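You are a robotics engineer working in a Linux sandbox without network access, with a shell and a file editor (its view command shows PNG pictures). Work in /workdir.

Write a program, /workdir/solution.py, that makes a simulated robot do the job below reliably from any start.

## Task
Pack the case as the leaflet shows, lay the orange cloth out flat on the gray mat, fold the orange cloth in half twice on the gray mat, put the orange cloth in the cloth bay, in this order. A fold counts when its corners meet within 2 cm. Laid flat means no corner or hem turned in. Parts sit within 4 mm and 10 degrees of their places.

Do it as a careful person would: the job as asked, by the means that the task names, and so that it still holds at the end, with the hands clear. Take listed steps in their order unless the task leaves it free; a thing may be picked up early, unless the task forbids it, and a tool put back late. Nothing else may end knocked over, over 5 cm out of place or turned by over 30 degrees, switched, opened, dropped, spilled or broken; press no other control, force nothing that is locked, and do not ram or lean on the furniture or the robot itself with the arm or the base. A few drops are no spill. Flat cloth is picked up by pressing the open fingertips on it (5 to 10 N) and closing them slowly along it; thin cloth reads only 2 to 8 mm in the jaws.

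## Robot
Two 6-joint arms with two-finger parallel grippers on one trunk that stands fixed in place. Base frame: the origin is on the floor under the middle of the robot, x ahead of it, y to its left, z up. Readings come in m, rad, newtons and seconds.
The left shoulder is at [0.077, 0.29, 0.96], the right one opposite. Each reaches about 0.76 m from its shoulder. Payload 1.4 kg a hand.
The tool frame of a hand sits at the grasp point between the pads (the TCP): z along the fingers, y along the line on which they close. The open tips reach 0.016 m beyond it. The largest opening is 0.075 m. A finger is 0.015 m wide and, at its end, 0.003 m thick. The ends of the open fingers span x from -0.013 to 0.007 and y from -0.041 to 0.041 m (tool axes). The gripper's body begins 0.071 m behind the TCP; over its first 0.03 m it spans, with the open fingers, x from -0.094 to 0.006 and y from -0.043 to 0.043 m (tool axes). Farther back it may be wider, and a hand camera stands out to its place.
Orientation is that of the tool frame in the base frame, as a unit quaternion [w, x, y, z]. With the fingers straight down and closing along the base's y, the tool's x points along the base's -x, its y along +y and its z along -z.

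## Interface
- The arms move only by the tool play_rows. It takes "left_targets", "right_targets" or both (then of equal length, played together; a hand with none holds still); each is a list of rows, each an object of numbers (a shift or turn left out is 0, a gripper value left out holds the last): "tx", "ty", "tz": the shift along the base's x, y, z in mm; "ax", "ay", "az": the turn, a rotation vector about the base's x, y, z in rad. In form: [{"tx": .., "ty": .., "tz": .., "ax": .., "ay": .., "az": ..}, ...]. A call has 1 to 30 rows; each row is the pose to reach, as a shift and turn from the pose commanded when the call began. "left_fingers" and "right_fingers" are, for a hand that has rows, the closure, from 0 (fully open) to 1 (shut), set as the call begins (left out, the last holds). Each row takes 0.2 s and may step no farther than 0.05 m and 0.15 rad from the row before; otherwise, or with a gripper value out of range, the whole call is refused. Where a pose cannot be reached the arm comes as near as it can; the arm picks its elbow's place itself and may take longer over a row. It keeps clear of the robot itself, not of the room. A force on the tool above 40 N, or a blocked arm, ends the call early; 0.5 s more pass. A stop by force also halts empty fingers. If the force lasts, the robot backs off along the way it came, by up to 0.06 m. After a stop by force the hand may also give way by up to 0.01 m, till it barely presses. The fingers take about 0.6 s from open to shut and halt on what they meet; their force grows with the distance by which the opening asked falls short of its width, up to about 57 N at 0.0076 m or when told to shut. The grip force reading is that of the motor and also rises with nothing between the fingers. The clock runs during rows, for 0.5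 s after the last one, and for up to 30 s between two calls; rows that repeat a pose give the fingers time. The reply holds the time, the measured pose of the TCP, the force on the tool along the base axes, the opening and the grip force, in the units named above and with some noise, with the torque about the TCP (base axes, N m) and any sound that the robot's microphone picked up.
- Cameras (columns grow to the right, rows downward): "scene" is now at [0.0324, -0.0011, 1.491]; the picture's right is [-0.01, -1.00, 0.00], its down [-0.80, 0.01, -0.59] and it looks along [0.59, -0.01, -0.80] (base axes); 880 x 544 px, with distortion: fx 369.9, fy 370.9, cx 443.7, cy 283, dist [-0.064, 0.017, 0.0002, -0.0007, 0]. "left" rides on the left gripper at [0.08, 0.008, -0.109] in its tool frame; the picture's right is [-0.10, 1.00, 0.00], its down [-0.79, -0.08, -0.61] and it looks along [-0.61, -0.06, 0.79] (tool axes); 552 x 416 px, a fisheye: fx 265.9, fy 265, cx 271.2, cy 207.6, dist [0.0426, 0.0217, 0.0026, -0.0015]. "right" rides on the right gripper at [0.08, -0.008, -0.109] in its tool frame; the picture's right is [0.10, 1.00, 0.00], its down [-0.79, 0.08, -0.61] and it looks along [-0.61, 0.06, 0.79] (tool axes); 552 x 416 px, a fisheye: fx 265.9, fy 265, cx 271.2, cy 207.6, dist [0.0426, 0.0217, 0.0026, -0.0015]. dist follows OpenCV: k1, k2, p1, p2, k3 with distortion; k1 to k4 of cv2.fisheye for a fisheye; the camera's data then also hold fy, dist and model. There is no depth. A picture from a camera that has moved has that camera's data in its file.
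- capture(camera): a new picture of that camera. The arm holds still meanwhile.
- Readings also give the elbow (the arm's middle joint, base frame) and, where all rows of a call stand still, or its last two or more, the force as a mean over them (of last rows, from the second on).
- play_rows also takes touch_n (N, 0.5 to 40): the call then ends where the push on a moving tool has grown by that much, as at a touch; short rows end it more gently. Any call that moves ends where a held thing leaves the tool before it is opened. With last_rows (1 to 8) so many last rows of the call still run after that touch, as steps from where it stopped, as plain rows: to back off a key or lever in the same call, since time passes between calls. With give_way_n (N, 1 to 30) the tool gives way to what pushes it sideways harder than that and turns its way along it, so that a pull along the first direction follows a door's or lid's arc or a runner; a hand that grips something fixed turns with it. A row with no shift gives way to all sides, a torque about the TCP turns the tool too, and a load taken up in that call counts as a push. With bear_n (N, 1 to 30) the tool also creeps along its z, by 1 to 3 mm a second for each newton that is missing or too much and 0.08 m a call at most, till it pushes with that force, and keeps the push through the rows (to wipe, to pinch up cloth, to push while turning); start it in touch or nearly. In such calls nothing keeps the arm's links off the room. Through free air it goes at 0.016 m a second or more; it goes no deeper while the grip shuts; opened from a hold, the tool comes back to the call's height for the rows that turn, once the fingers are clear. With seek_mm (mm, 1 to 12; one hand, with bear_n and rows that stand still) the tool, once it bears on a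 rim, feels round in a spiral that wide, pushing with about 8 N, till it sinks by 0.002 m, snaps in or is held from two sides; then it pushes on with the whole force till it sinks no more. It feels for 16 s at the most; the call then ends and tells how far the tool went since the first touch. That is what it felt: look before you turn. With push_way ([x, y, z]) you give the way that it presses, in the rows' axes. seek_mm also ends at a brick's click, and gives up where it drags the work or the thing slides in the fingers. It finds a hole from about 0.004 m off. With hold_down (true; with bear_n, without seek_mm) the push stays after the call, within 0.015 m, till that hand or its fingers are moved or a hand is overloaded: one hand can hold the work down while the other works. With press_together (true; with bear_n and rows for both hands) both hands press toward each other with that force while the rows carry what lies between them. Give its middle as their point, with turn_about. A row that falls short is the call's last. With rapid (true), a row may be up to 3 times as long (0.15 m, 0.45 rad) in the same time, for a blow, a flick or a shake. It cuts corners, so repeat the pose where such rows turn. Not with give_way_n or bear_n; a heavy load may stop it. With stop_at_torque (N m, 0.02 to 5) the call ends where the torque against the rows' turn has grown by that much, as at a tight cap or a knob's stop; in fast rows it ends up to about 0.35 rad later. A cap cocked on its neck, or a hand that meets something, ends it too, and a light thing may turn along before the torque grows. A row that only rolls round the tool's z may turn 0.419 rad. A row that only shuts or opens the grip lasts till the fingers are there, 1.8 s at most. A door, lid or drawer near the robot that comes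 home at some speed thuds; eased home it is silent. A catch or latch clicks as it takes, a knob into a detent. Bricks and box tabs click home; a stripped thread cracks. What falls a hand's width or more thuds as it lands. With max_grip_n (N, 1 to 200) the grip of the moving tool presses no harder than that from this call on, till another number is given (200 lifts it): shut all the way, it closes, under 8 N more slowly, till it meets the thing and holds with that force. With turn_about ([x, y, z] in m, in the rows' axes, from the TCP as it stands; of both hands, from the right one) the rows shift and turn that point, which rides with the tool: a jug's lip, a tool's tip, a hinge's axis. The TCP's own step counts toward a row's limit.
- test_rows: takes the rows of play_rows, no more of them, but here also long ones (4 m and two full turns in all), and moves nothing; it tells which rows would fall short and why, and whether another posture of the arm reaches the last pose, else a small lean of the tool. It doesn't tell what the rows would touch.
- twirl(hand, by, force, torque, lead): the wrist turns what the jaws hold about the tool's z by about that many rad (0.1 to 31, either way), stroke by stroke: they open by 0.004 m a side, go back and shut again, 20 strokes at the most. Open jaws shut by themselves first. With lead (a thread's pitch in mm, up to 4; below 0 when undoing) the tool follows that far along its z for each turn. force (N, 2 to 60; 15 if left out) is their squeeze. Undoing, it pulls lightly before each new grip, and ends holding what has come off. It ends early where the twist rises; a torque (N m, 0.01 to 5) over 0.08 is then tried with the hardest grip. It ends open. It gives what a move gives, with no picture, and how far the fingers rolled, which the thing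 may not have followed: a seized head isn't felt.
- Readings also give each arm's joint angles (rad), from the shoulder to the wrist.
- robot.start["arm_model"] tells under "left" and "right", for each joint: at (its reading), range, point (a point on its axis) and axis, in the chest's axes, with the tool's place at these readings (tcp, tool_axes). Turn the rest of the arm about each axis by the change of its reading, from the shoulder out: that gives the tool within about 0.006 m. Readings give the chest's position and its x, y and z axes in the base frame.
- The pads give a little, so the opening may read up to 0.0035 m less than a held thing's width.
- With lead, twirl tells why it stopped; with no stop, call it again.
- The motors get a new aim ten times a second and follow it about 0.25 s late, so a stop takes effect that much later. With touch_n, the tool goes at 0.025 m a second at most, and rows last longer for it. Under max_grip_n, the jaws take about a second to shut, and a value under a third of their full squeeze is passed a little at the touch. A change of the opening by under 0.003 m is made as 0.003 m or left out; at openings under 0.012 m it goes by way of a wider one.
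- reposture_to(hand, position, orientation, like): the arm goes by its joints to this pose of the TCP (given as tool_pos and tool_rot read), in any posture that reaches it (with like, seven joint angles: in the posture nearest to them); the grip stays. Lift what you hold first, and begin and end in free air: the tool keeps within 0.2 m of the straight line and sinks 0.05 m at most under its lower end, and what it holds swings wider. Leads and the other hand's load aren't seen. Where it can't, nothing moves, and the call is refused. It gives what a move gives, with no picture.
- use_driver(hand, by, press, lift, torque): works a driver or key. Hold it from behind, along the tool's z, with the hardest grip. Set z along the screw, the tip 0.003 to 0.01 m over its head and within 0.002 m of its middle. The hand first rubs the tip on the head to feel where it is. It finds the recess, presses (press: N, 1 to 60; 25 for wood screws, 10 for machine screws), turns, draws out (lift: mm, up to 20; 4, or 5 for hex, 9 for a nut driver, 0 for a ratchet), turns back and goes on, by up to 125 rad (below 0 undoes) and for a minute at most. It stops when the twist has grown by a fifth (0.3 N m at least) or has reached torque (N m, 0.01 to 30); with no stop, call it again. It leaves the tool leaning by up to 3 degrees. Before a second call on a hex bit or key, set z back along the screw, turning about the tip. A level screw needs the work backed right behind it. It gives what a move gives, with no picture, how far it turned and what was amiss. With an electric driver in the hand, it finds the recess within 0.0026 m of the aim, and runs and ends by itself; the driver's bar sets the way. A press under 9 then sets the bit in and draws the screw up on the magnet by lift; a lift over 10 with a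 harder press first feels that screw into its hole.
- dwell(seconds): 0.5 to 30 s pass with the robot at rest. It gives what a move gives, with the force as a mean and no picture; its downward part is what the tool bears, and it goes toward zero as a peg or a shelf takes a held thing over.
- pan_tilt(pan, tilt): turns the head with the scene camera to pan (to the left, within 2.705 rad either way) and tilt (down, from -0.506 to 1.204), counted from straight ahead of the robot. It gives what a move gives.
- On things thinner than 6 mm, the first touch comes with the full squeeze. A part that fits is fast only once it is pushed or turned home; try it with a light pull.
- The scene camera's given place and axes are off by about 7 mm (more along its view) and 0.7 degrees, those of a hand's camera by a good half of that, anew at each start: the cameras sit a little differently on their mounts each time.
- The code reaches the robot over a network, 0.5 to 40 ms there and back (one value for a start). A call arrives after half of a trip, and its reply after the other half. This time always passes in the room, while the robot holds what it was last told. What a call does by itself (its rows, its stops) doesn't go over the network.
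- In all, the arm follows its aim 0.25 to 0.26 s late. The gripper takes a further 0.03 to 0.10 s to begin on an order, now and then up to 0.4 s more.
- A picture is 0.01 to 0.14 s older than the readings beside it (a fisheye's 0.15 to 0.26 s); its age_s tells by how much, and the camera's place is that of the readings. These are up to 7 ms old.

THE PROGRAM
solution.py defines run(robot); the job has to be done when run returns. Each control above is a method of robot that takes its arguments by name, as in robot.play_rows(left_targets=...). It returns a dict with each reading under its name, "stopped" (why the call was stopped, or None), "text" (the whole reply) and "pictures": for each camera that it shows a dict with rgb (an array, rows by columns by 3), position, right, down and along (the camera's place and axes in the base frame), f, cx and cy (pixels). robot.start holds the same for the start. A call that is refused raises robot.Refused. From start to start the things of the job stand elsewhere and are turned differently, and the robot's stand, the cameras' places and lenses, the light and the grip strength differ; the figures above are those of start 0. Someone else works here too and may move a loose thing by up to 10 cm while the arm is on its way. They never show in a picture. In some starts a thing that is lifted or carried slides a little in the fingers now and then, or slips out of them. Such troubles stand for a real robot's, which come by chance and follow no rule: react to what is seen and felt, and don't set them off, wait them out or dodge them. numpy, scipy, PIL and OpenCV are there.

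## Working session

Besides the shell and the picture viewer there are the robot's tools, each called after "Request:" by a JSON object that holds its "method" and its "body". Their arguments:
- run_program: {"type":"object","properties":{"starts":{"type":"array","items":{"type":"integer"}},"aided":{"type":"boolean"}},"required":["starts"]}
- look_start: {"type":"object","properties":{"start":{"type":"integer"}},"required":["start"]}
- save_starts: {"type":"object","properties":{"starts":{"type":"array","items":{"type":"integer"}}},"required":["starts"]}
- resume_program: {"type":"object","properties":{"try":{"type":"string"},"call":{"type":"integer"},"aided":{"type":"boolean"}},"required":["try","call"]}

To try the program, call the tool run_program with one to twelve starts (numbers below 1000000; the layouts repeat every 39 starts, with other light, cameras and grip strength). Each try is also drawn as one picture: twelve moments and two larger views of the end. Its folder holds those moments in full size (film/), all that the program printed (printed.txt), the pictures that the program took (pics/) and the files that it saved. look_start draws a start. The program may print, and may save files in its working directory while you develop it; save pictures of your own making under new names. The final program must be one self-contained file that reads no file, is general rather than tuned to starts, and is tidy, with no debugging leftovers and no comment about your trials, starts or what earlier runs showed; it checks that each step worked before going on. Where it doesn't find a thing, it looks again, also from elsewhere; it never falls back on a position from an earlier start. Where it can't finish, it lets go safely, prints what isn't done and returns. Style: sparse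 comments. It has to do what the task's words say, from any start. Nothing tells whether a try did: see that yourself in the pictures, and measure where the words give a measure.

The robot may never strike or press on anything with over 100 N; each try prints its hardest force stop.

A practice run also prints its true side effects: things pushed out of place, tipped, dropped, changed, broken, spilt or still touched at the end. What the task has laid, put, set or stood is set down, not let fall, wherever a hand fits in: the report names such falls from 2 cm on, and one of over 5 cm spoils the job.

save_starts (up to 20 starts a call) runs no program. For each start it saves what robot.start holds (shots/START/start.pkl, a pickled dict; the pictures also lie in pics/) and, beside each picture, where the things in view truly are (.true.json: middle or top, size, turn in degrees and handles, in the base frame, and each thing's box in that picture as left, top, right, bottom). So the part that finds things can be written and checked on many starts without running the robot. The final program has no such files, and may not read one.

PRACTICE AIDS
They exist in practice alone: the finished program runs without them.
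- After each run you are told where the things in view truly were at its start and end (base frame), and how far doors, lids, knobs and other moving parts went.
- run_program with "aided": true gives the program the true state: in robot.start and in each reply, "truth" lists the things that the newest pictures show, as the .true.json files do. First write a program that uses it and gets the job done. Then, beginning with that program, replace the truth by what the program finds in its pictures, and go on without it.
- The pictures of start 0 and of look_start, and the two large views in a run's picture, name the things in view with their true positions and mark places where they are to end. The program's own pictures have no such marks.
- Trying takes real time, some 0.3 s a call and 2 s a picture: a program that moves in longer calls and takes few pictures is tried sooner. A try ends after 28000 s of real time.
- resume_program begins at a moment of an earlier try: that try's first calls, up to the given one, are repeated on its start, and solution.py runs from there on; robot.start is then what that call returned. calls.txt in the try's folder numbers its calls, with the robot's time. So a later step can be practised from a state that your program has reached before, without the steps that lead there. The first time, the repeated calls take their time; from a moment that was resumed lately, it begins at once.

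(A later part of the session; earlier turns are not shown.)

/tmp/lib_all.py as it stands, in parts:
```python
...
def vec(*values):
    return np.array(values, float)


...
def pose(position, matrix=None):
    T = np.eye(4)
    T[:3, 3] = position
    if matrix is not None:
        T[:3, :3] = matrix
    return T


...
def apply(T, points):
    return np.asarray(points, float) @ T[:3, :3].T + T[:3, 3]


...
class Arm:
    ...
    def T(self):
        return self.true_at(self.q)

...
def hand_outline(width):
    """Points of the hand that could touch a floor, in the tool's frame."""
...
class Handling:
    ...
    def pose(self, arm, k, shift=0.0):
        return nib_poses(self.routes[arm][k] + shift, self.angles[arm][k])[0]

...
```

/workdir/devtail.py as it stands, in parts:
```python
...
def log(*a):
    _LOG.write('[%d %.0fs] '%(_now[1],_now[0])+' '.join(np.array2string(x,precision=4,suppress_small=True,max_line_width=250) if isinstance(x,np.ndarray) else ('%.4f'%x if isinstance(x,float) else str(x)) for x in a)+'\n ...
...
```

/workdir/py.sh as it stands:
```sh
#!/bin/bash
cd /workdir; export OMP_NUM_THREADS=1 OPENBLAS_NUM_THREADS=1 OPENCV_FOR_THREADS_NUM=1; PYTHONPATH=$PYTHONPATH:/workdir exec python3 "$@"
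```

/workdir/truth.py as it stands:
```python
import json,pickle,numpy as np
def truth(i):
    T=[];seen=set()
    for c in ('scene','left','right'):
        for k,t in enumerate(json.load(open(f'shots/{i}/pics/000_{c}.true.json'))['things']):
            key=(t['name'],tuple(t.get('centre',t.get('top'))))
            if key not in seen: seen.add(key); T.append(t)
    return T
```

```bash
cd /workdir; cat > /tmp/c12b.py <<'E'
import pickle,sys,numpy as np
np.set_printoptions(linewidth=200,suppress=True)
for run in sys.argv[1:]:
    st,rec=pickle.load(open('runs/'+run+'/rec.pkl','rb'))
    idx=[i for i,(n,k,r) in enumerate(rec) if n=='play_rows' and len(k.get('right_targets',[]))>15 and r['right_gripper_width']<0.012 and r['right_tool_pos'][1]<-0.1 and r['right_tool_pos'][2]<0.82]
    for i in idx:
        n,k,r=rec[i]
        j=max(j for j in range(i) if 'right_tool_pos' in rec[j][2])
        p=rec[j][2]
        print(run,i,'from',np.round(p['right_tool_pos'],3),np.round(p['right_tool_rot'],2),'to',np.round(r['right_tool_pos'],3),np.round(r['right_tool_rot'],2),np.round(r['right_contact_force']))
        if run.endswith('12'):
            for row in k['right_targets']: print('   ',np.round([row[a] for a in ('tx','ty','tz')]),np.round([row[a] for a in ('ax','ay','az')],2))
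            print(r['text'][:900])
E
python3 /tmp/c12b.py 052_start12 052_start11 052_start3 052_start6 052_start9 052_start13 052_start15 052_start25; cat runs/052_start12/printed.txt | tail; grep -h "carried right" runs/05[012]_start*/log.txt | grep -v "right 0.00[0-3]" | awk '{print $5,$7,$8,$9,$10,$11,$12,$13,$14,$15}' | head -70
```

```text
052_start12 160 from [0.356 0.089 0.762] [ 0.06 -0.08  0.98  0.19] to [ 0.477 -0.257  0.766] [0.05 0.   1.   0.02] [-3.  6.  8.]
    [-7.  2. -7.] [-0.09  0.01 -0.02]
    [-7.  3. -4.] [-0.18 -0.   -0.03]
    [-7.  4. -1.] [-0.26 -0.01 -0.05]
    [-8.  5.  1.] [-0.34 -0.02 -0.06]
    [-8.  7.  4.] [-0.42 -0.04 -0.08]
    [  5. -12.  10.] [-0.41 -0.04 -0.09]
    [ 13. -28.  10.] [-0.41 -0.03 -0.1 ]
    [ 21. -45.  10.] [-0.41 -0.03 -0.12]
    [ 30. -62.  10.] [-0.41 -0.03 -0.13]
    [ 38. -79.  10.] [-0.41 -0.03 -0.15]
    [ 46. -95.  10.] [-0.41 -0.02 -0.16]
    [  55. -112.   11.] [-0.41 -0.02 -0.18]
    [  63. -129.   11.] [-0.41 -0.02 -0.19]
    [  72. -146.   11.] [-0.41 -0.02 -0.21]
    [  71. -159.   24.] [-0.42 -0.01 -0.21]
    [  74. -171.   37.] [-0.42 -0.01 -0.21]
    [  77. -183.   50.] [-0.43 -0.01 -0.21]
    [  83. -195.   53.] [-0.42 -0.02 -0.21]
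    [  85. -209.   57.] [-0.42 -0.02 -0.21]
    [  88. -222.   60.] [-0.42 -0.02 -0.21]
    [  91. -239.   58.] [-0.42 -0.02 -0.21]
    [  94. -255.   55.] [-0.42 -0.02 -0.21]
    [  97. -271.   53.] [-0.43 -0.02 -0.21]
    [ 100. -288.   51.] [-0.43 -0.02 -0.21]
    [ 103. -304.   49.] [-0.43 -0.02 -0.21]
    [ 103. -320.   34.] [-0.44 -0.01 -0.21]
    [ 105. -335.   28.] [-0.44 -0.01 -0.21]
    [ 107. -350.   21.] [-0.44 -0.01 -0.21]
    [ 110. -365.   14.] [-0.44 -0.01 -0.21]
    [ 116. -379.   11.] [-0.45  0.06 -0.19]
time: 301.7
left_tool_pos: [0.3758, 0.3843, 1.021]
left_tool_rot: [0.32, 0.544, 0.774, -0.044]
left_contact_force: [-1.7, -1.9, -0.5]
left_ft_torque: [0.07, 0.01, 0.03]
left_gripper_width: 0.0747
left_gripper_force: 0.1
left_joint angles: [-0.44, -0.056, 0.0, 1.773, 1.145, 0.967, -1.578]
left_elbow: [0.0651, 0.3019, 1.224]
right_tool_pos: [0.477, -0.2574, 0.766]
right_tool_rot: [0.051, 0.003, 0.998, 0.024]
right_contact_force: [-3.3, 6.4, 7.9]
right_ft_torque: [-0.08, -0.05, -0.09]
right_gripper_width: 0.0072
right_gripper_force: 38.0
right_joint angles: [0.079, 0.852, 0.0, 1.477, 0.709, 1.532, 0.086]
right_elbow: [0.2779, -0.283, 1.1338]
right joints allow a turn about the tool's z of: [2.094, -2.094]
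chest position: [0.0, 0.0003, 0.9601]
chest axes: [[1.0, 0.0, 0.0001], [0.0, 1.0, -0.0002], [-0.0001, 0.0002, 1.0]]
head pan, tilt: [0.119, 1.094]
052_start11 170 from [0.359 0.061 0.767] [ 0.01 -0.01  0.97  0.24] to [ 0.424 -0.358  0.788] [ 0.03 -0.    1.    0.  ] [-2.  1.  0.]
052_start3 172 from [0.348 0.131 0.771] [ 0.07 -0.07  0.96  0.25] to [ 0.478 -0.266  0.784] [0.05 0.01 1.   0.01] [-7.  0.  1.]
052_start6 247 from [0.366 0.114 0.76 ] [ 0.07 -0.01  0.98  0.21] to [ 0.472 -0.261  0.783] [ 0.04  0.02  1.   -0.01] [-6. -1.  1.]
052_start9 182 from [0.353 0.119 0.767] [ 0.08 -0.01  0.97  0.22] to [ 0.43  -0.282  0.775] [ 0.02  0.04  1.   -0.01] [-2.  1.  1.]
052_start13 163 from [0.373 0.099 0.755] [ 0.11 -0.09  0.97  0.19] to [ 0.473 -0.291  0.793] [0.05 0.   1.   0.  ] [-7. -0.  1.]
052_start15 172 from [0.353 0.117 0.765] [ 0.13 -0.12  0.96  0.2 ] to [ 0.478 -0.235  0.769] [ 0.01 -0.01  1.    0.01] [-7.  2.  9.]
052_start25 246 from [0.331 0.079 0.764] [ 0.06 -0.13  0.97  0.22] to [ 0.474 -0.279  0.772] [ 0.05 -0.04  1.    0.01] [-6.  0.  6.]
0.0074 miss [ 1. 2. -6.5] F [-1.5 -0.3 -2.7]
0.0074 miss [ 1.8 -2.5 2.8] F [-5.7 -2.2 -2.4]
0.0075 miss [ 3.4 -4. 6.1] F [-4.8 -2.6 0.8]
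0.0064 miss [1.5 3.3 5.9] F [-5.5 -4.1 1.6] 
0.0041 miss [0.8 2.6 4.5] F [-3.5 -3. 2.2] 
0.0074 miss [-0.8 -0. -3.2] F [3.7 4.8 4.1] 
0.0074 miss [ 0.4 1. -1.3] F [3.4 3.1 3.7]
0.0074 miss [1.4 2.5 3.2] F [-10.2 -4.1 1.2] 
0.0072 miss [-1.1 8.5 -9.7] F [-3.2 6.8 5.4] 
0.0070 miss [-1.4 -5.2 -5.5] F [-3.2 0.7 6. ]
0.0070 miss [-4.2 -1.3 -3.9] F [-4.6 0.7 5. ]
```

```bash
cd /workdir; cat > /tmp/c12c.py <<'E'
import pickle,sys,numpy as np,glob,re,collections
np.set_printoptions(linewidth=200,suppress=True)
st,rec=pickle.load(open('runs/052_start12/rec.pkl','rb'))
for i in (150,151,152):
    n,k,r=rec[i]
    print(i,n,{a:([[round(x,2) for x in row.values()] for row in v] if isinstance(v,list) else v) for a,v in k.items()},r['stopped'],r.get('time'))
    print(r['text'][:300] if i==151 else '', r.get('right_tool_pos'),r.get('left_tool_pos'))
    print([l for l in r['text'].split('\n') if 'reach' in l])
E
python3 /tmp/c12c.py; grep -h "SHORT\|STOP" runs/05[012]_start*/log.txt | sed 's/\[[0-9]* [0-9]*s\]//; s/[0-9.]\+/N/g' | cut -c1-200 | sort | uniq -c | sort -rn | head -20; sed -n 300,332p src/c_arm.py
```

```text
150 play_rows {'right_targets': [[-4.06, -3.68, -25.78, -0.04, 0.01, -0.0], [-4.32, -3.28, -45.78, -0.06, 0.01, -0.01], [-0.81, 1.56, -61.11, -0.07, -0.01, -0.01], [-4.91, -2.98, -83.67, -0.08, 0.0, -0.01], [-5.02, -3.1, -90.64, -0.08, 0.0, -0.01], [-5.02, -3.1, -90.64, -0.08, 0.0, -0.01]], 'left_targets': [[-0.41, 0.23, -19.73, 0.01, 0.01, -0.0], [-0.99, 0.11, -39.64, 0.03, 0.02, -0.0], [-1.62, -0.0, -59.49, 0.04, 0.03, -0.01], [-2.61, -0.12, -77.34, 0.04, 0.03, -0.01], [-2.89, -0.17, -84.3, 0.04, 0.03, -0.01], [-2.89, -0.17, -84.3, 0.04, 0.03, -0.01]]} None 282.9
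 [0.3544, 0.1011, 0.7699] [0.2864, 0.1941, 0.762]
[]
151 play_rows {'right_targets': [[0.01, -0.18, -7.58, -0.0, -0.0, -0.0], [-7.96, -12.4, -21.75, -0.05, 0.03, 0.01], [-14.07, -22.1, -34.98, -0.09, 0.05, 0.02], [-14.07, -22.1, -34.98, -0.09, 0.05, 0.02]], 'left_targets': [[-0.26, -0.18, -6.92, -0.0, 0.0, -0.0], [-7.84, 4.0, -12.08, 0.03, 0.02, -0.02], [-12.7, 7.5, -16.56, 0.05, 0.04, -0.02], [-12.7, 7.5, -16.56, 0.05, 0.04, -0.02]]} None 284.1
time: 284.1
left_tool_pos: [0.2866, 0.1914, 0.7592]
left_tool_rot: [0.019, -0.285, 0.923, -0.257]
left_contact_force: [-1.2, 3.4, 12.7]
left_ft_torque: [0.06, 0.08, 0.05]
left_gripper_width: 0.0
left_gripper_force: 30.8
left_joint angles: [0.033, 0.393, 0.0, 2.597, -0.072, 1.094, 0.686]
left_elbow:  [0.354, 0.1011, 0.7626] [0.2866, 0.1914, 0.7592]
["left hand out of reach, approached as far as the arm can: row 3 (row 3: the arm would meet the robot's body; short by 0.004 m and 0.017 rad)"]
152 play_rows {'right_targets': [[-17.18, 13.27, -23.94, 0.1, 0.04, 0.05]], 'right_fingers': 0.7166666666666667} None 285.3
 [0.3524, 0.0986, 0.7605] [0.2866, 0.1913, 0.7593]
[]
     20  DEVSTOP
      7    STOP stopped in row N (right hand): the force on the tool passed its limit at N N (the readings are from after the stop); the commanded pose is now the measured one
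      7    SHORT left hand out of reach, approached as far as the arm can: row N (row N: the arm would meet the robot's body; short by N m and N rad)
      3    STOP stopped in row N (right hand): the held thing left the tool; the commanded pose is now the measured one
      3    SHORT right hand out of reach, approached as far as the arm can: row N (row N: the arm would meet the robot's body; short by N m and N rad)
      1    STOP stopped in row N (left hand): the held thing left the tool; the commanded pose is now the measured one
      1    SHORT right hand out of reach, approached as far as the arm can: row N (row N: the arm would meet the other arm; short by N m and N rad)
    def line_up(self, arm, T, tolerance, tries=4):
        """Comes down onto a pose by the same short way each time, aiming off by what it missed the time before."""
        aim, aside = T, 0.002 * unit(np.cross(UP, T[:3, 3] - arm.base))
        for _ in range(tries):
            top = shifted(aim, aside + 0.007 * UP)
            stopped = self.move(arm, [top, top, shifted(aim, 0.004 * UP), aim], 0.02, rest=1, free=False)
            miss = gap(arm.T, T)
            log('   line up', miss * 1000)  # DEV
            if stopped or norm(miss[:3] * (1, 1, 0.4)) < tolerance:
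                break
            aim = nudged(aim, miss * (0.85 if norm(miss[:3]) > 0.0025 else 0.4))
        return stopped

    def reachable(self, arm, path):
        """Whether the robot itself finds these joint angles in reach and clear of its own body."""
        picks = [path[i] for i in np.unique(np.linspace(0, len(path) - 1, 30).astype(int))]
        rows = self._rows(arm, [arm.chain.forward(q)[0] for q in picks])
        try:
            return "short" not in self.robot.test_rows(**{arm.name + "_targets": rows})["text"]
        except self.robot.Refused:
            return False

    def snapshot(self, arm):
        view = View(self.robot.capture(camera=arm.name)["pictures"][arm.name])
        arm.set_reading(view.told @ inverse(arm.told_mount), arm.q)
        view.q, view.heading, view.opening = arm.q, arm.heading, arm.width
        return view

    def look(self, arm, covers=(), pressing=False):
        """A picture from the arm's camera. The fixtures in it refine what is known of the arm, unless a load bends it."""
        return self.register(arm, self.snapshot(arm), covers, pressing)

    def register(self, arm, view, covers=(), pressing=False):
```

```bash
cd /workdir; cat devtail.py; cat /tmp/x.py; echo ------; cat /tmp/full.py; cat mk.sh; cat src/m_main.py
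```

```text
# ---- dev only ----
import pickle, time as _time, traceback, os
_LOG=open('log.txt','w')
_now=[0.0,0]
def log(*a):
    _LOG.write('[%d %.0fs] '%(_now[1],_now[0])+' '.join(np.array2string(x,precision=4,suppress_small=True,max_line_width=250) if isinstance(x,np.ndarray) else ('%.4f'%x if isinstance(x,float) else str(x)) for x in a)+'\n'); _LOG.flush()
KEEP=False
class Tap:
    def __init__(s,robot):
        s.r=robot; s.start=robot.start; s.Refused=robot.Refused; s.rec=[]; s.truth=robot.start.get('truth'); s.hook=None
    def __getattr__(s,n):
        f=getattr(s.r,n)
        def g(**k):
            _now[1]+=1
            r=f(**k); _now[0]=r.get('time',_now[0])
            if r.get('truth'): s.truth=r['truth']
            if r.get('stopped'): log('  STOP',r['stopped'][:250])
            for l in r.get('text','').split('\n'):
                if 'as far as the arm' in l and n!='test_rows': log('  SHORT',l[:200])
            s.rec.append((n,k,r if KEEP else {a:b for a,b in r.items() if a!='pictures'})); return r
        return g
def checkpoint(name,rig,**extra):
    rb=rig.robot; rig.robot=None
    try: pickle.dump((_now[1],dict(site=rig.site.__dict__,fix=rig.scene_fix,arms={n:{k:v for k,v in a.__dict__.items() if k!='chain'} for n,a in rig.arms.items()},start=rb.start0 if 'start0' in rb.__dict__ else rb.start,extra=extra)),open('cp_%s.pkl'%name,'wb'))
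    finally: rig.robot=rb
    log('checkpoint',name,'call',_now[1])
def restore(robot,path):
    n,d=pickle.load(open(path,'rb')); now=robot.start; robot.start=d['start']; robot.start0=d['start']; rig=Rig(robot); _now[1]=n
    rig.site=Site.__new__(Site); rig.site.__dict__.update(d['site']); rig.scene_fix=d['fix']
    for k,a in rig.arms.items():
        a.__dict__.update(d['arms'][k])
        if 'aimed' not in d['arms'][k]: a.rest_at(a.command)
    return rig,d['extra']
_V={}; _look=Rig.look; _scene=Rig.scene
def _keep(rig,v):
    d=pack_views([v])[0]; d['rgb']=cv2.imencode('.jpg',d['rgb'],[1,95])[1].tobytes(); d['blind']=np.packbits(d['blind']); _V[_now[1]]=d; _V['site']=rig.site.__dict__; return v
Rig.look=lambda self,*a,**k:_keep(self,_look(self,*a,**k))
Rig.scene=lambda self,*a,**k:_keep(self,_scene(self,*a,**k))
MAIN=run
def run(robot):
    robot=Tap(robot); t=_time.time()
    try: experiment(robot)
    except DevStop: log("DEVSTOP")
    except Exception:
        log(traceback.format_exc()); print(traceback.format_exc()[-600:])
    finally:
        log('wall',_time.time()-t); pickle.dump((robot.start,robot.rec),open('rec.pkl','wb')); pickle.dump(_V,open('views.pkl','wb'))
def pack_views(views): return [{k:v for k,v in w.__dict__.items() if k not in ('_tones','shades')} for w in views]
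def unpack_views(ds):
    out=[]
    for d in ds:
        v=View.__new__(View); v.__dict__.update(d); v._tones={}; v.shades=None; out.append(v)
        if isinstance(v.rgb,bytes): v.rgb=cv2.imdecode(np.frombuffer(v.rgb,np.uint8),1); v.blind=np.unpackbits(v.blind)[:v.height*v.width].reshape(v.height,v.width)>0
    return out
START=int(os.path.basename(os.getcwd()).split('start')[-1]) if 'start' in os.path.basename(os.getcwd()) else -1
def quick(robot):
    """calibration from the 008 runs, without the tour"""
    if not os.path.exists('/workdir/runs/008_start%d/cp_cal.pkl'%START):
        rig=Rig(robot); rig.calibrate(); T0[0]=_now[0]; return rig
    n,d=pickle.load(open('/workdir/runs/008_start%d/cp_cal.pkl'%START,'rb')); rig=Rig(robot)
    rig.site=Site.__new__(Site); rig.site.__dict__.update(d['site']); rig.scene_fix=d['fix']
    for k,a in rig.arms.items():
        for key in ('errors','cov','mount'): setattr(a,key,d['arms'][k][key])
    rig.go({arm: shifted(arm.T, (0, 0, max(0.0, 0.97 - arm.at[2]))) for arm in rig.arms.values()}, OPEN)
    rig.park(rig.arms.values()); rig.face(apply(rig.site.poses['mat'],(0,-0.06,TABLE_Z)))
    return rig
def true_cloth(rig,note=''):
    T=rig.robot.truth; m=[t for t in rig.robot.start.get('truth',T) if t['name']=='gray mat'][0]['top']
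    c=[t for t in T if t['name']=='orange cloth']
    if not c: log(note,'cloth not in truth'); return None,None
    c=c[0]; own=np.array(c['own_corners'])-(m[0],m[1],0)
    log(note,'TRUE open',c['lies_open'],'top',c['top_z'],'corners',(own-(0,0,TABLE_Z)).round(3).__mul__(1000).astype(int).tolist())
    D=np.sort(np.linalg.norm(own[:,None]-own,axis=2)[np.triu_indices(4,1)])
    if D[1]<0.06: log(note,'MEET',(D[D<0.1]*1000).round(1))
    M=rig.site.poses['mat']
    return apply(M,own),apply(M,np.array(c['centre'])-(m[0],m[1],0))
PICS=0
HOOK=None
def peek(H,note,arms=()):
    if PICS and (PICS is True or PICS==1 or note in PICS):
        H.rig.scene(); true_cloth(H.rig,note)
        for a in arms: H.rig.robot.capture(camera=a.name)

class DevStop(Exception): pass
def DEVSTOP(): raise DevStop()
T0=[0.0]; LIMIT=420
def packed_bodies(rig):
    P=Packer(rig); return [p.body(P.goal(p))[::3] for p in P.parts]

def thaw(robot,n):
    """go on from a resumed moment that has no checkpoint"""
    _,d=pickle.load(open('/workdir/runs/008_start%d/cp_cal.pkl'%START,'rb')); robot.start=d['start']; robot.start0=d['start']; rig=Rig(robot); _now[1]=n
    rig.site=Site.__new__(Site); rig.site.__dict__.update(d['site']); rig.scene_fix=d['fix']
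    r=robot.dwell(seconds=0.5); T0[0]=_now[0]
    for k,a in rig.arms.items():
        for key in ('errors','cov','mount'): setattr(a,key,d['arms'][k][key])
        a.take(r); a.rest_at(a.read)
    return rig
INSPECT=False
def inspect(H,quad):
    if not INSPECT: return
    rig=H.rig; arm=rig.left; c=quad[3].point
    for yaw,lean,off in ((0,0,(0.02,-0.02)),(-1.2,0,(0.02,-0.03)),(-0.7,-0.3,(0.01,-0.02))):
        T=nib_poses(c+(*off,0.035),vec(yaw,lean,0))[0]
        if arm.ease(T)<0: log('inspect out of reach',yaw); continue
        rig.go({arm:shifted(T,0.05*UP)},OPEN); rig.move(arm,[T],rest=1); rig.look(arm); log('INSPECT',_now[1],yaw); rig.move(arm,[shifted(T,0.05*UP)])
    H.stand_by([arm])
FORCE_REDO=[]
PICS=('shut',)
LIMIT=520
def experiment(robot):
    rig=quick(robot); ClothJob(rig,packed_bodies(rig)).do(); log('DONE')
------
PICS=('way','shut')
LIMIT=480
def experiment(robot):
    if START%2: STOW_G[0]=0.042
    MAIN(robot); log('END')
#!/bin/bash
cat /workdir/src/[a-y]_*.py /workdir/devtail.py $1 > /workdir/solution.py; python3 -m py_compile /workdir/solution.py; date


def run(robot):
    rig, packer, job = Rig(robot), None, None
    try:
        views = rig.calibrate()
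        packer = Packer(rig)
        packer.do(views)
        checkpoint('packed', rig)  # DEV
        T0[0] = _now[0]  # DEV
        rig.park([rig.right], OPEN)
        job = ClothJob(rig, [part.body()[::3] for part in packer.parts])
        job.do()
        print("The case is packed and the cloth lies folded in its bay.")
    except (Setback, Unfinished, robot.Refused) as reason:
        log(traceback.format_exc())  # DEV
        loose = [row[0] for step in LEAFLET for row in step] if packer is None else [
            part.name for part in packer.parts if not part.packed]
        print("Stopped: %s. Not done: %sthe cloth." % (reason, "".join("the %s, " % name for name in loose)))
        with contextlib.suppress(Setback, Unfinished, robot.Refused):
            if job:
                job.hands.clear()
            elif packer:
                packer.give_up()
```

```bash
cd /workdir; cat > /tmp/c12d.py <<'E'
import pickle,sys,numpy as np,glob,re,collections
np.set_printoptions(linewidth=200,suppress=True)
for f in sorted(glob.glob('runs/05[012]_start*/log.txt')+glob.glob('runs/04[4-9]_start*/log.txt')):
    if 'SHORT' not in open(f).read(): continue
    try: st,rec=pickle.load(open(f.replace('log.txt','rec.pkl'),'rb'))
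    except Exception as e: continue
    t=0
    for i,(n,k,r) in enumerate(rec):
        if n=='play_rows' and 'as far as the arm' in r['text']:
            rows=k.get('left_targets') or k.get('right_targets')
            print(f[5:-8],i,len(rows),'dt %.1f'%(r['time']-t),[h for h in ('left','right') if h+'_targets' in k],r['stopped'],[l[:5]+l[60:230] for l in r['text'].split('\n') if 'as far' in l])
        t=r.get('time',t)
    del rec
E
python3 /tmp/c12d.py 2>&1 | cut -c1-260 | head -40
```

```text
045_start25 29 4 dt 0.7 ['left', 'right'] None ["rightow 1 (row 1: the arm would meet the robot's body; short by 0.008 m and 0.017 rad)"]
045_start25 41 4 dt 1.2 ['left', 'right'] None ["rightow 3 (row 3: the arm would meet the robot's body; short by 0.004 m and 0.0 rad)"]
045_start25 42 1 dt 1.3 ['left', 'right'] None ["rightow 1 (row 1: the arm would meet the robot's body; short by 0.016 m and 0.017 rad)"]
049_start11 57 4 dt 0.8 ['left', 'right'] None ["left w 1 (row 1: the arm would meet the robot's body; short by 0.008 m and 0.017 rad)"]
049_start11 58 7 dt 1.4 ['left', 'right'] None ["rightow 3 (row 3: the arm would meet the robot's body; short by 0.027 m and 0.0 rad)"]
049_start25 66 5 dt 1.0 ['left', 'right'] None ["left w 2 (row 2: the arm would meet the robot's body; short by 0.007 m and 0.017 rad)"]
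051_start25 44 4 dt 0.8 ['left', 'right'] None ["left w 1 (row 1: the arm would meet the robot's body; short by 0.005 m and 0.017 rad)"]
051_start25 45 8 dt 1.0 ['left', 'right'] None ["left w 1 (row 1: the arm would meet the robot's body; short by 0.016 m and 0.035 rad)"]
051_start32 297 4 dt 1.2 ['left', 'right'] None ["left w 3 (row 3: the arm would meet the robot's body; short by 0.005 m and 0.017 rad)"]
051_start4 142 9 dt 1.2 ['left', 'right'] None ['rightow 2 (row 2: the arm would meet the other arm; short by 0.023 m and 0.017 rad)']
051_start4 297 4 dt 0.9 ['right'] None ["rightow 2 (row 2: the arm would meet the robot's body; short by 0.014 m and 0.035 rad)"]
051_start4 298 1 dt 1.3 ['right'] None ["rightow 1 (row 1: the arm would meet the robot's body; short by 0.004 m and 0.14 rad)"]
051_start4 299 1 dt 1.2 ['right'] None ["rightow 1 (row 1: the arm would meet the robot's body; short by 0.013 m and 0.14 rad)"]
052_start12 151 4 dt 1.2 ['left', 'right'] None ["left w 3 (row 3: the arm would meet the robot's body; short by 0.004 m and 0.017 rad)"]
052_start15 163 4 dt 1.1 ['left', 'right'] None ["left w 2 (row 2: the arm would meet the robot's body; short by 0.006 m and 0.035 rad)"]
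052_start25 69 6 dt 1.2 ['left', 'right'] None ["left w 3 (row 3: the arm would meet the robot's body; short by 0.008 m and 0.0 rad)"]
052_start25 237 4 dt 1.0 ['left', 'right'] None ["left w 2 (row 2: the arm would meet the robot's body; short by 0.007 m and 0.017 rad)"]
```

```bash
cd /workdir; grep -n "touch_n\|_command_at_stop\|\.reachable" src/*.py; cat > /tmp/c12e.py <<'E'
from dev import *
import pickle,glob,re
for f in sorted(glob.glob('runs/05[12]_start*/log.txt')+glob.glob('runs/04[59]_start*/log.txt')):
    if 'SHORT' not in open(f).read(): continue
    st,rec=pickle.load(open(f.replace('log.txt','rec.pkl'),'rb'))
    for i,(n,k,r) in enumerate(rec):
        if n=='play_rows' and "robot's body" in r['text']:
            h=re.search(r'(left|right) hand out',r['text'])[1]
            w,x,y,z=r[h+'_tool_rot']; T=pose(r[h+'_tool_pos'],Rotation.from_quat([x,y,z,w]).as_matrix())
            P=apply(T,hand_outline(r[h+'_gripper_width'])); j=P[:,0].argmin()
            wrist=apply(T,vec(-0.044,0,-0.2))
            print(f[5:-8],i,h,T[:3,3].round(3),'minx pt',P[j].round(3),hand_outline(0.0)[j].round(3),'wrist',wrist.round(3),np.round(r[h+'_joint angles'],2))
E
./py.sh /tmp/c12e.py
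```

```text
src/c_arm.py:225:                    arm.rest_at(arm.read if "measured" in stopped else self._command_at_stop(arm, [began] + poses))
src/c_arm.py:235:    def _command_at_stop(arm, poses):
src/g_pack.py:198:            blocked = [T for T in found[2:] if not self.rig.reachable(
045_start25 29 right [ 0.223 -0.059  0.758] minx pt [0.175 0.014 0.853] [-0.094  0.028 -0.078] wrist [ 0.224 -0.055  0.963] [ 0.99  0.43  0.    2.28  0.28  1.44 -0.65]
045_start25 41 right [ 0.206 -0.03   0.757] minx pt [ 0.166 -0.033  0.836] [ 0.006  0.028 -0.078] wrist [ 0.223 -0.003  0.959] [ 1.08  0.57  0.    2.05  0.47  1.5  -0.28]
045_start25 42 right [ 0.208 -0.031  0.756] minx pt [ 0.169 -0.136  0.866] [ 0.103  0.02  -0.116] wrist [ 0.222 -0.003  0.959] [ 1.08  0.57  0.    2.05  0.46  1.52 -0.28]
049_start11 57 left [0.243 0.185 0.755] minx pt [0.198 0.189 0.832] [ 0.006 -0.028 -0.078] wrist [0.241 0.146 0.956] [ 0.7   0.32  0.    2.51  0.28  1.57 -0.78]
049_start11 58 right [ 0.2   -0.13   0.772] minx pt [ 0.162 -0.143  0.852] [ 0.006  0.028 -0.078] wrist [ 0.215 -0.11   0.975] [ 0.9   0.26  0.    2.46  0.37  1.45 -0.61]
049_start25 66 left [ 0.265 -0.086  0.768] minx pt [0.163 0.02  0.822] [ 0.103 -0.02  -0.116] wrist [ 0.237 -0.035  0.964] [1.08 0.63 0.   1.94 0.07 1.6  0.16]
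051_start25 44 left [0.238 0.159 0.76 ] minx pt [0.187 0.27  0.804] [-0.094  0.028 -0.078] wrist [0.227 0.262 0.936] [ 0.28  0.24  0.    2.81 -0.05  1.28  1.93]
051_start25 45 left [0.238 0.159 0.76 ] minx pt [0.186 0.27  0.803] [-0.094  0.028 -0.078] wrist [0.226 0.263 0.936] [ 0.28  0.24  0.    2.81 -0.05  1.28  1.93]
051_start32 297 left [0.259 0.157 0.766] minx pt [0.156 0.156 0.884] [ 0.103  0.02  -0.116] wrist [0.246 0.298 0.915] [ 0.11  0.39  0.    2.79 -0.35  1.02  1.13]
051_start4 297 right [0.283 0.089 0.769] minx pt [0.161 0.055 0.862] [ 0.103 -0.02  -0.116] wrist [0.294 0.003 0.955] [0.92 0.67 0.   1.9  0.16 1.47 1.2 ]
051_start4 298 right [0.283 0.089 0.767] minx pt [0.161 0.055 0.86 ] [ 0.103 -0.02  -0.116] wrist [0.294 0.003 0.953] [0.92 0.68 0.   1.9  0.16 1.47 1.2 ]
051_start4 299 right [0.283 0.089 0.767] minx pt [0.161 0.055 0.859] [ 0.103 -0.02  -0.116] wrist [0.294 0.003 0.952] [0.92 0.68 0.   1.9  0.15 1.47 1.2 ]
052_start12 151 left [0.287 0.191 0.759] minx pt [0.169 0.204 0.862] [ 0.103  0.02  -0.116] wrist [0.287 0.308 0.928] [ 0.03  0.39  0.    2.6  -0.07  1.09  0.69]
052_start15 163 left [0.282 0.222 0.754] minx pt [0.164 0.252 0.852] [ 0.103  0.02  -0.116] wrist [0.282 0.366 0.899] [-0.2   0.52  0.    2.56 -0.02  0.89  0.45]
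052_start25 69 left [ 0.263 -0.1    0.768] minx pt [0.162 0.008 0.821] [ 0.103 -0.02  -0.116] wrist [ 0.235 -0.048  0.964] [1.1  0.66 0.   1.88 0.09 1.61 0.16]
052_start25 237 left [0.27  0.174 0.76 ] minx pt [0.158 0.178 0.87 ] [ 0.103  0.02  -0.116] wrist [0.273 0.289 0.929] [ 0.12  0.36  0.    2.66 -0.11  1.13  0.85]
```

```bash
cd /workdir; for s in 25 8 2 10; do echo "== $s"; grep -n -E "checkpoint f1" -A26 runs/052_start$s/log.txt | grep -E "area|press |pressed|shut|extent|SETB|BAD|TRUE" | grep -v MEET | cut -c1-210 | sed 's/^[0-9]*[-:]//' | head -24; done
```

```text
== 25
[109 203s] press [('left', [-70, -150], [0.08, 0.0, -0.02], [0.08, 0.0, 0.7])] cost 0.0197
[115 219s]   pressed left miss [-0.6 -0.1 -1.2] F [0.3 1.7 9.7]
[120 224s]   shut left 0.0070 17.8000
[121 224s] shut TRUE open 0.4700 top 0.7590 corners [[-150, 95, 1], [-117, -165, 1], [-122, -164, 1], [-141, 94, 2]]
[124 228s]    extent [-210.     4.1]
[130 241s] SETBACK the lower layer stayed behind
[133 248s]  TRUE open 0.4700 top 0.7600 corners [[-150, 100, 1], [-123, -74, 4], [-123, -163, 1], [-142, 98, 2]]
[133 248s] area 0.465 2(-122,-163 a82 f1.0) x(-29,-151 a110 f2.2) x(-17,107 a87 f0.3) 0(-149,99 a89 f0.2) [ 94 259 132 264]
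[133 248s] BADFOLD 2
[135 248s] press [('left', [-125, 88], [-1.51, 0.15, 0.0], [-1.57, 0.15, 0.0]), ('right', [-101, -148], [1.74, 0.15, 0.0], [1.57, 0.15, 0.0])] cost 0.3413
[141 259s]   pressed left miss [-1.7 -0.7 -0.3] F [-2.2  1.4 15.3]
[141 259s]   pressed right miss [-1.8 -1.7 -0.3] F [-0.3  1.  10.6]
[143 262s]   shut left 0.0020 19.1000
[143 262s]   shut right 0.0020 27.4000
[144 262s] shut TRUE open 0.4600 top 0.7570 corners [[-150, 99, 1], [-124, -74, 3], [-109, -160, 0], [-125, 97, 4]]
[204 359s] press [('left', [-68, -146], [0.07, 0.0, -0.02], [0.07, 0.0, 0.7])] cost 0.0197
[210 375s]   pressed left miss [-0.9 -0.9 -1.2] F [ 0.7 -0.1 10.4]
[215 380s]   shut left 0.0031 12.4000
[216 380s] shut TRUE open 0.4600 top 0.7600 corners [[-146, 101, 1], [-112, -161, 3], [-110, -163, 4], [-140, 99, 2]]
[219 384s]    extent [-137.    -0.8]
[219 384s] top TRUE open 0.2800 top 0.8650 corners [[-146, 101, 1], [-123, -28, 118], [-132, -27, 120], [-139, 99, 2]]
[221 386s]    extent [-127.2   -1.1]
[221 386s] arrived TRUE open 0.2500 top 0.7880 corners [[-146, 101, 1], [-134, 74, 46], [-146, 77, 47], [-139, 100, 2]]
[223 387s]    extent [-126.1   -1.2]
== 8
[222 425s] press [('left', [1, -185], [-0.01, 0.0, -0.02], [-0.01, 0.0, 0.7])] cost 0.0197
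[228 440s]   pressed left miss [ 0.4 -0.6 -1. ] F [-0.3 -1.6 10.3]
[233 446s]   shut left 0.0074 22.1000
[234 446s] shut TRUE open 0.4300 top 0.7610 corners [[-53, 64, 3], [-57, 62, 1], [-47, -199, 1], [-52, -191, 9]]
[237 449s]    extent [-196.4   11.2]
[243 463s] SETBACK the lower layer stayed behind
[246 470s]  TRUE open 0.4300 top 0.7610 corners [[-57, 71, 2], [-57, 71, 1], [-62, -92, 2], [-50, -182, 6]]
[246 470s] area 0.437 3(-46,-183 a94 f1.4) x(-20,-185 a141 f4.8) x(39,-172 a127 f2.2) x(63,76 a80 f1.1) 0(-56,71 a90 f0.7) 
[246 470s] BADFOLD 2
[248 470s] press [('left', [-33, 59], [1.57, 0.0, 0.0], [1.57, 0.0, 0.0]), ('right', [-22, -172], [1.53, 0.15, 0.0], [1.57, 0.15, 0.0])] cost 0.3122
[254 484s]   pressed left miss [-1. -1.  0.] F [-3.5  1.5 14.1]
[254 484s]   pressed right miss [-1.5  0.9 -1.6] F [-1.1 -1.4  9.8]
[256 490s]   shut left 0.0021 9.8000
[256 490s]   shut right 0.0021 10.4000
[257 490s] shut TRUE open 0.4200 top 0.7610 corners [[-37, 72, 1], [-51, 71, 1], [-61, -88, 2], [-44, -182, 5]]
== 2
[115 224s] press [('left', [-3, -159], [0.11, 0.0, -0.02], [0.11, 0.0, 0.7])] cost 0.0197
[121 239s]   pressed left miss [-1.1  1.9 -1.8] F [-1.   0.2  9.7]
[126 244s]   shut left 0.0075 33.8000
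[127 244s] shut TRUE open 0.4800 top 0.7600 corners [[-43, -177, 1], [-78, 82, 3], [-92, 82, 1], [-54, -172, 1]]
[130 247s]    extent [-202.7   -0.9]
[136 260s] SETBACK the lower layer stayed behind
[139 267s]  TRUE open 0.4300 top 0.7630 corners [[-15, -153, 1], [-77, 83, 3], [-92, 82, 1], [-78, -83, 7]]
[139 267s] area 0.425 x(-72,-117 a120 f3.2) x(-32,-163 a59 f3.7) x(23,-145 a123 f2.6) x(56,-106 a133 f2.5) x(40,93 a89 f0.3) 2(-90,82 a89 f0.2) [129 200 131 201]
[139 267s] BADFOLD 2
[141 267s] press [('left', [-66, 72], [1.65, -0.15, 0.0], [1.57, 0.0, 0.0]), ('right', [-19, -141], [2.11, 0.15, 0.0], [1.57, 0.15, 0.0])] cost 0.3437
[147 284s]   pressed left miss [ 0.3 -1.8  1.9] F [-1.7  3.2 18. ]
[147 284s]   pressed right miss [-2.1 -0.1 -0.7] F [-0.5 -1.  11.4]
[149 286s]   shut left 0.0019 21.8000
[149 286s]   shut right 0.0022 12.9000
[150 286s] shut TRUE open 0.4100 top 0.7630 corners [[-13, -145, 2], [-63, 77, 23], [-70, 82, 7], [-80, -80, 8]]
== 10
[130 251s] press [('left', [-18, -123], [0.17, 0.0, -0.02], [0.17, 0.0, 0.7])] cost 0.0197
[136 267s]   pressed left miss [-1.  -0.3 -1.7] F [-3.6  2.9  9.1]
[141 273s]   shut left 0.0037 16.9000
[142 273s] shut TRUE open 0.4500 top 0.7630 corners [[-122, 113, 2], [-69, -142, 10], [-52, -132, 8], [-113, 114, 2]]
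[145 276s]    extent [-144.2    0.6]
[145 276s] top TRUE open 0.2800 top 0.8560 corners [[-122, 115, 2], [-96, -9, 112], [-94, -7, 112], [-114, 116, 2]]
[147 278s]    extent [-129.2    5.1]
[147 278s] arrived TRUE open 0.2500 top 0.7820 corners [[-122, 115, 2], [-111, 95, 33], [-113, 118, 25], [-116, 116, 3]]
[149 280s]    extent [-125.6   10.7]
[149 280s] arrived TRUE open 0.2400 top 0.7820 corners [[-123, 115, 2], [-112, 104, 34], [-120, 120, 26], [-118, 116, 3]]
[151 281s]    extent [-124.1   11.6]
[151 281s] arrived TRUE open 0.2400 top 0.7810 corners [[-123, 115, 2], [-112, 105, 34], [-121, 120, 26], [-118, 116, 3]]
[160 295s]  TRUE open 0.2600 top 0.7640 corners [[-123, 115, 1], [-128, 119, 4], [-124, 133, 5], [-119, 115, 3]]
```

```bash
cd /workdir; cat > /tmp/f2s.py <<'E'
import glob,re,sys
rows=[]
for f in sorted(glob.glob('runs/04[5-9]_start*/log.txt')+glob.glob('runs/05*_start*/log.txt')):
    L=open(f).read().split('\n')
    for i,l in enumerate(L):
        if 'checkpoint f1' in l:
            seg=L[i:i+60]
            j=next((k for k,s in enumerate(seg[1:],1) if 'checkpoint' in s),len(seg)); seg=seg[:j]
            sh=next((re.search(r'shut left ([\d.]+) ([\d.]+)',s) for s in seg if 'shut left' in s),None)
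            ex=next((re.search(r'extent \[ *(\S+) +(\S+) *\]',s) for s in seg if 'extent' in s),None)
            pr=next((s for s in seg if 'pressed left' in s),'')
            meet=[s.split('MEET')[1] for s in seg if ']  MEET' in s]
            ang=next((s for s in seg if 'press [' in s),'')
            a=re.search(r"\], \[(.*?)\]",ang)
            if sh: rows.append((float(sh[1]),f[5:-8],sh[2],ex and ex[1],pr.split('miss')[-1],a and a[1],meet[0].split()[-1] if meet else ''))
for r in sorted(rows): print(*r)
E
python3 /tmp/f2s.py | cut -c1-130
```

```text
0.0021 052_start3 54.8000 -136.7  [-1.3 -0.1 -1.4] F [ 2.5 -2.   9.3] 0.06, 0.0, -0.02 19.5]
0.0022 045_start14 58.0000 None  [-0.3 -1.2 -1.1] F [ 1.5 -0.8  9. ] -0.05, 0.0, -0.02 39.7]
0.0022 050_start38 55.8000 -134.3  [-0.2  0.9 -1.5] F [ 1.4 -0.8 10. ] 0.03, 0.0, -0.02 13.7]
0.0022 052_start15 51.9000 -140.9  [-2.9  0.6 -1.5] F [ 0.5  0.2 10.1] 0.05, 0.0, -0.02 16.4]
0.0024 049_start11 57.8000 -139.5  [ 0.   3.1 -2.5] F [-4.2  2.7  9.1] 0.02, 0.0, -0.02 17.4]
0.0024 049_start14 19.7000 -137.7  [-1.  -0.2 -1.6] F [ 1.6 -0.8  9.1] -0.01, 0.0, -0.02 16.6]
0.0024 049_start33 49.6000 -136.  [-3.5  0.  -1.7] F [-1.3  1.   9.1] 0.04, 0.0, -0.02 16.3]
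0.0024 050_start36 51.3000 -138.3  [-1.5  1.3 -1.8] F [-0.7  1.4 10.1] 0.04, 0.0, -0.02 13.1]
0.0025 050_start42 12.5000 -131.3  [-2.2 -0.3 -1.4] F [ 5.1 -5.2  9.9] 0.01, 0.0, -0.02 13.5]
0.0026 045_start0 13.3000 None  [-0.1 -0.3 -1.4] F [ 2.1 -2.1  9.3] -0.0, 0.0, -0.02 ]
0.0027 045_start33 50.1000 None  [-1.  -2.3 -2.4] F [ 2.1 -4.   9.9] 0.09, 0.0, -0.02 27.6]
0.0027 045_start4 7.9000 None  [ 0.1 -0.8 -1.5] F [ 2.2 -1.6  9.7] -0.06, 0.0, -0.02 ]
0.0027 049_start25 13.3000 -142.6  [-1.2  0.6 -1.9] F [-0.9  1.8  8.1] 0.03, 0.0, -0.02 12.4]
0.0027 049_start4 13.4000 -130.3  [-1.   0.9 -1. ] F [ 4.3 -4.4 10.6] -0.04, 0.0, -0.02 ]
0.0027 050_start49 14.4000 -138.5  [-1.  -0.4 -1.4] F [-0.5  1.8 10.2] 0.02, 0.0, -0.02 16.3]
0.0027 051_start32 26.0000 -131.2  [ 0.3  2.  -2. ] F [ 1.6 -2.   9.8] -0.03, 0.0, -0.02 24.2]
0.0027 051_start33 10.1000 -135.  [-0.1  0.6 -2.6] F [-0.8  1.4  9.2] 0.05, 0.0, -0.02 30.2]
0.0027 051_start7 12.0000 -137.2  [-0.2 -1.  -1.6] F [ 2.8 -1.2  9.5] 0.05, 0.0, -0.02 13.5]
0.0027 052_start11 12.4000 -135.  [-0.2  3.1 -2.7] F [-3.1  3.5  9.2] -0.04, 0.0, -0.02 25.8]
0.0027 052_start12 13.9000 -138.4  [-1.7  1.3 -1.7] F [ 1.4 -1.2 10.7] 0.05, 0.0, -0.02 17.1]
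0.0027 052_start6 9.7000 -143.5  [-1.2  0.6 -1.4] F [-3.9  4.6  9.5] 0.02, 0.0, -0.02 23.8]
0.0027 052_start9 7.8000 -136.6  [ 0.  -0.4 -0.8] F [-0.2  0.9 10.5] 0.03, 0.0, -0.02 11.7]
0.0028 045_start19 5.6000 None  [-0.1 -0.5 -1.1] F [ 3.9 -1.9 10. ] 0.05, 0.0, -0.02 15.5]
0.0028 049_start19 50.1000 -129.1  [-0.8  0.8 -1. ] F [-1.2  2.7  9.6] -0.03, 0.0, -0.02 18.7]
0.0028 049_start35 6.2000 -138.1  [-0.2 -0.1 -0.8] F [-1.6  2.1  9.3] -0.05, 0.0, -0.02 23.5]
0.0028 050_start37 50.9000 -133.8  [-1.  -0.2 -1.3] F [-1.4  2.   9.5] 0.12, 0.0, -0.02 13.8]
0.0028 050_start41 5.7000 -141.2  [-0.1  0.3 -1.6] F [ 2.5 -2.9 10.6] 0.03, 0.0, -0.02 21.9]
0.0028 050_start48 6.3000 -138.2  [-1.4 -0.9 -0.9] F [ 3.7 -2.1  8.8] 0.02, 0.0, -0.02 19.1]
0.0029 045_start7 8.8000 None  [-0.4 -0.3 -1.2] F [ 0.3 -1.   9.7] 0.02, 0.0, -0.02 11.4]
0.0029 049_start7 10.9000 -137.1  [-0.7  0.6 -1.5] F [ 3.1 -1.7 10.5] 0.03, 0.0, -0.02 ]
0.0029 050_start34 8.7000 -134.  [-0.3 -0.9 -1.2] F [ 2.8 -3.5 10.7] 0.04, 0.0, -0.02 18.4]
0.0029 050_start51 10.0000 -141.9  [-1.5  0.7 -1.6] F [-1.8  2.2 10.5] 0.06, 0.0, -0.02 17.3]
0.0029 051_start0 11.4000 -140.5  [ 0.5 -0.1 -0.7] F [ 0.1  0.3 10. ] 0.04, 0.0, -0.02 22.2]
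0.0029 051_start1 8.3000 -136.5  [-0.1 -1.5 -1.2] F [ 4.1 -3.5 10.6] 0.05, 0.0, -0.02 12.3]
0.003 052_start13 7.8000 -144.2  [-1.5  0.2 -1.3] F [-1.6  0.5 10.5] 0.09, 0.0, -0.02 15.2]
0.0031 045_start14 6.8000 None  [-0.7  0.4 -1. ] F [ 2.2 -1.3 10.9] 0.0, 0.0, -0.02 15.1]
0.0031 049_start1 8.7000 -106.1  [-0.1 -0.  -1.1] F [ 1.  -0.8  9. ] -0.04, 0.0, -0.02 24.4]
0.0031 052_start25 12.4000 -137.  [-0.9 -0.9 -1.2] F [ 0.7 -0.1 10.4] 0.07, 0.0, -0.02 11.7]
0.0032 050_start45 7.4000 -140.7  [-0.3 -0.5 -1.4] F [ 0.2 -1.2  8.2] 0.03, 0.0, -0.02 27.7]
0.0032 051_start35 11.1000 -138.5  [ 0.7 -0.4 -1.2] F [-2.   2.4  9.9] -0.03, 0.0, -0.02 21.6]
0.0033 050_start28 16.5000 -131.8  [-1.3  0.  -1.5] F [ 0.8 -1.5  8.7] -0.03, 0.0, -0.02 21.5]
0.0034 045_start1 11.1000 None  [ 0.5 -0.3 -1.2] F [ 2.5 -1.4  9.8] 0.04, 0.0, -0.02 33.9]
0.0034 049_start32 10.2000 -138.4  [-0.5 -0.4 -2.3] F [ 4.3 -4.7  9.5] -0.02, 0.0, -0.02 17.7]
0.0034 049_start7 18.5000 -125.3  [ 0.8  0.5 -1.7] F [-2.2  2.1  8.5] -0.02, 0.0, -0.02 18.6]
0.0035 051_start14 16.0000 -144.9  [ 0.3  0.2 -1.5] F [ 0.1 -0.5  9.9] 0.04, 0.0, -0.02 ]
0.0037 052_start10 16.9000 -144.2  [-1.  -0.3 -1.7] F [-3.6  2.9  9.1] 0.17, 0.0, -0.02 18.8]
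0.0042 049_start0 12.4000 -129.7  [ 0.  -0.1 -1.2] F [ 2.8 -3.3 10.5] 0.02, 0.0, -0.02 18.5]
0.0047 051_start4 15.7000 -134.3  [-0.1  1.  -1.2] F [ 4.1 -2.1  9.8] -0.04, 0.0, -0.02 21.4]
0.007 052_start25 17.8000 -210.  [-0.6 -0.1 -1.2] F [0.3 1.7 9.7] 0.08, 0.0, -0.02 
0.0073 049_start14 23.0000 -213.9  [ 0.4 -1.4 -1.6] F [-1.1  2.   9.8] -0.0, 0.0, -0.02 
0.0074 052_start8 22.1000 -196.4  [ 0.4 -0.6 -1. ] F [-0.3 -1.6 10.3] -0.01, 0.0, -0.02 
0.0075 052_start2 33.8000 -202.7  [-1.1  1.9 -1.8] F [-1.   0.2  9.7] 0.11, 0.0, -0.02 
```

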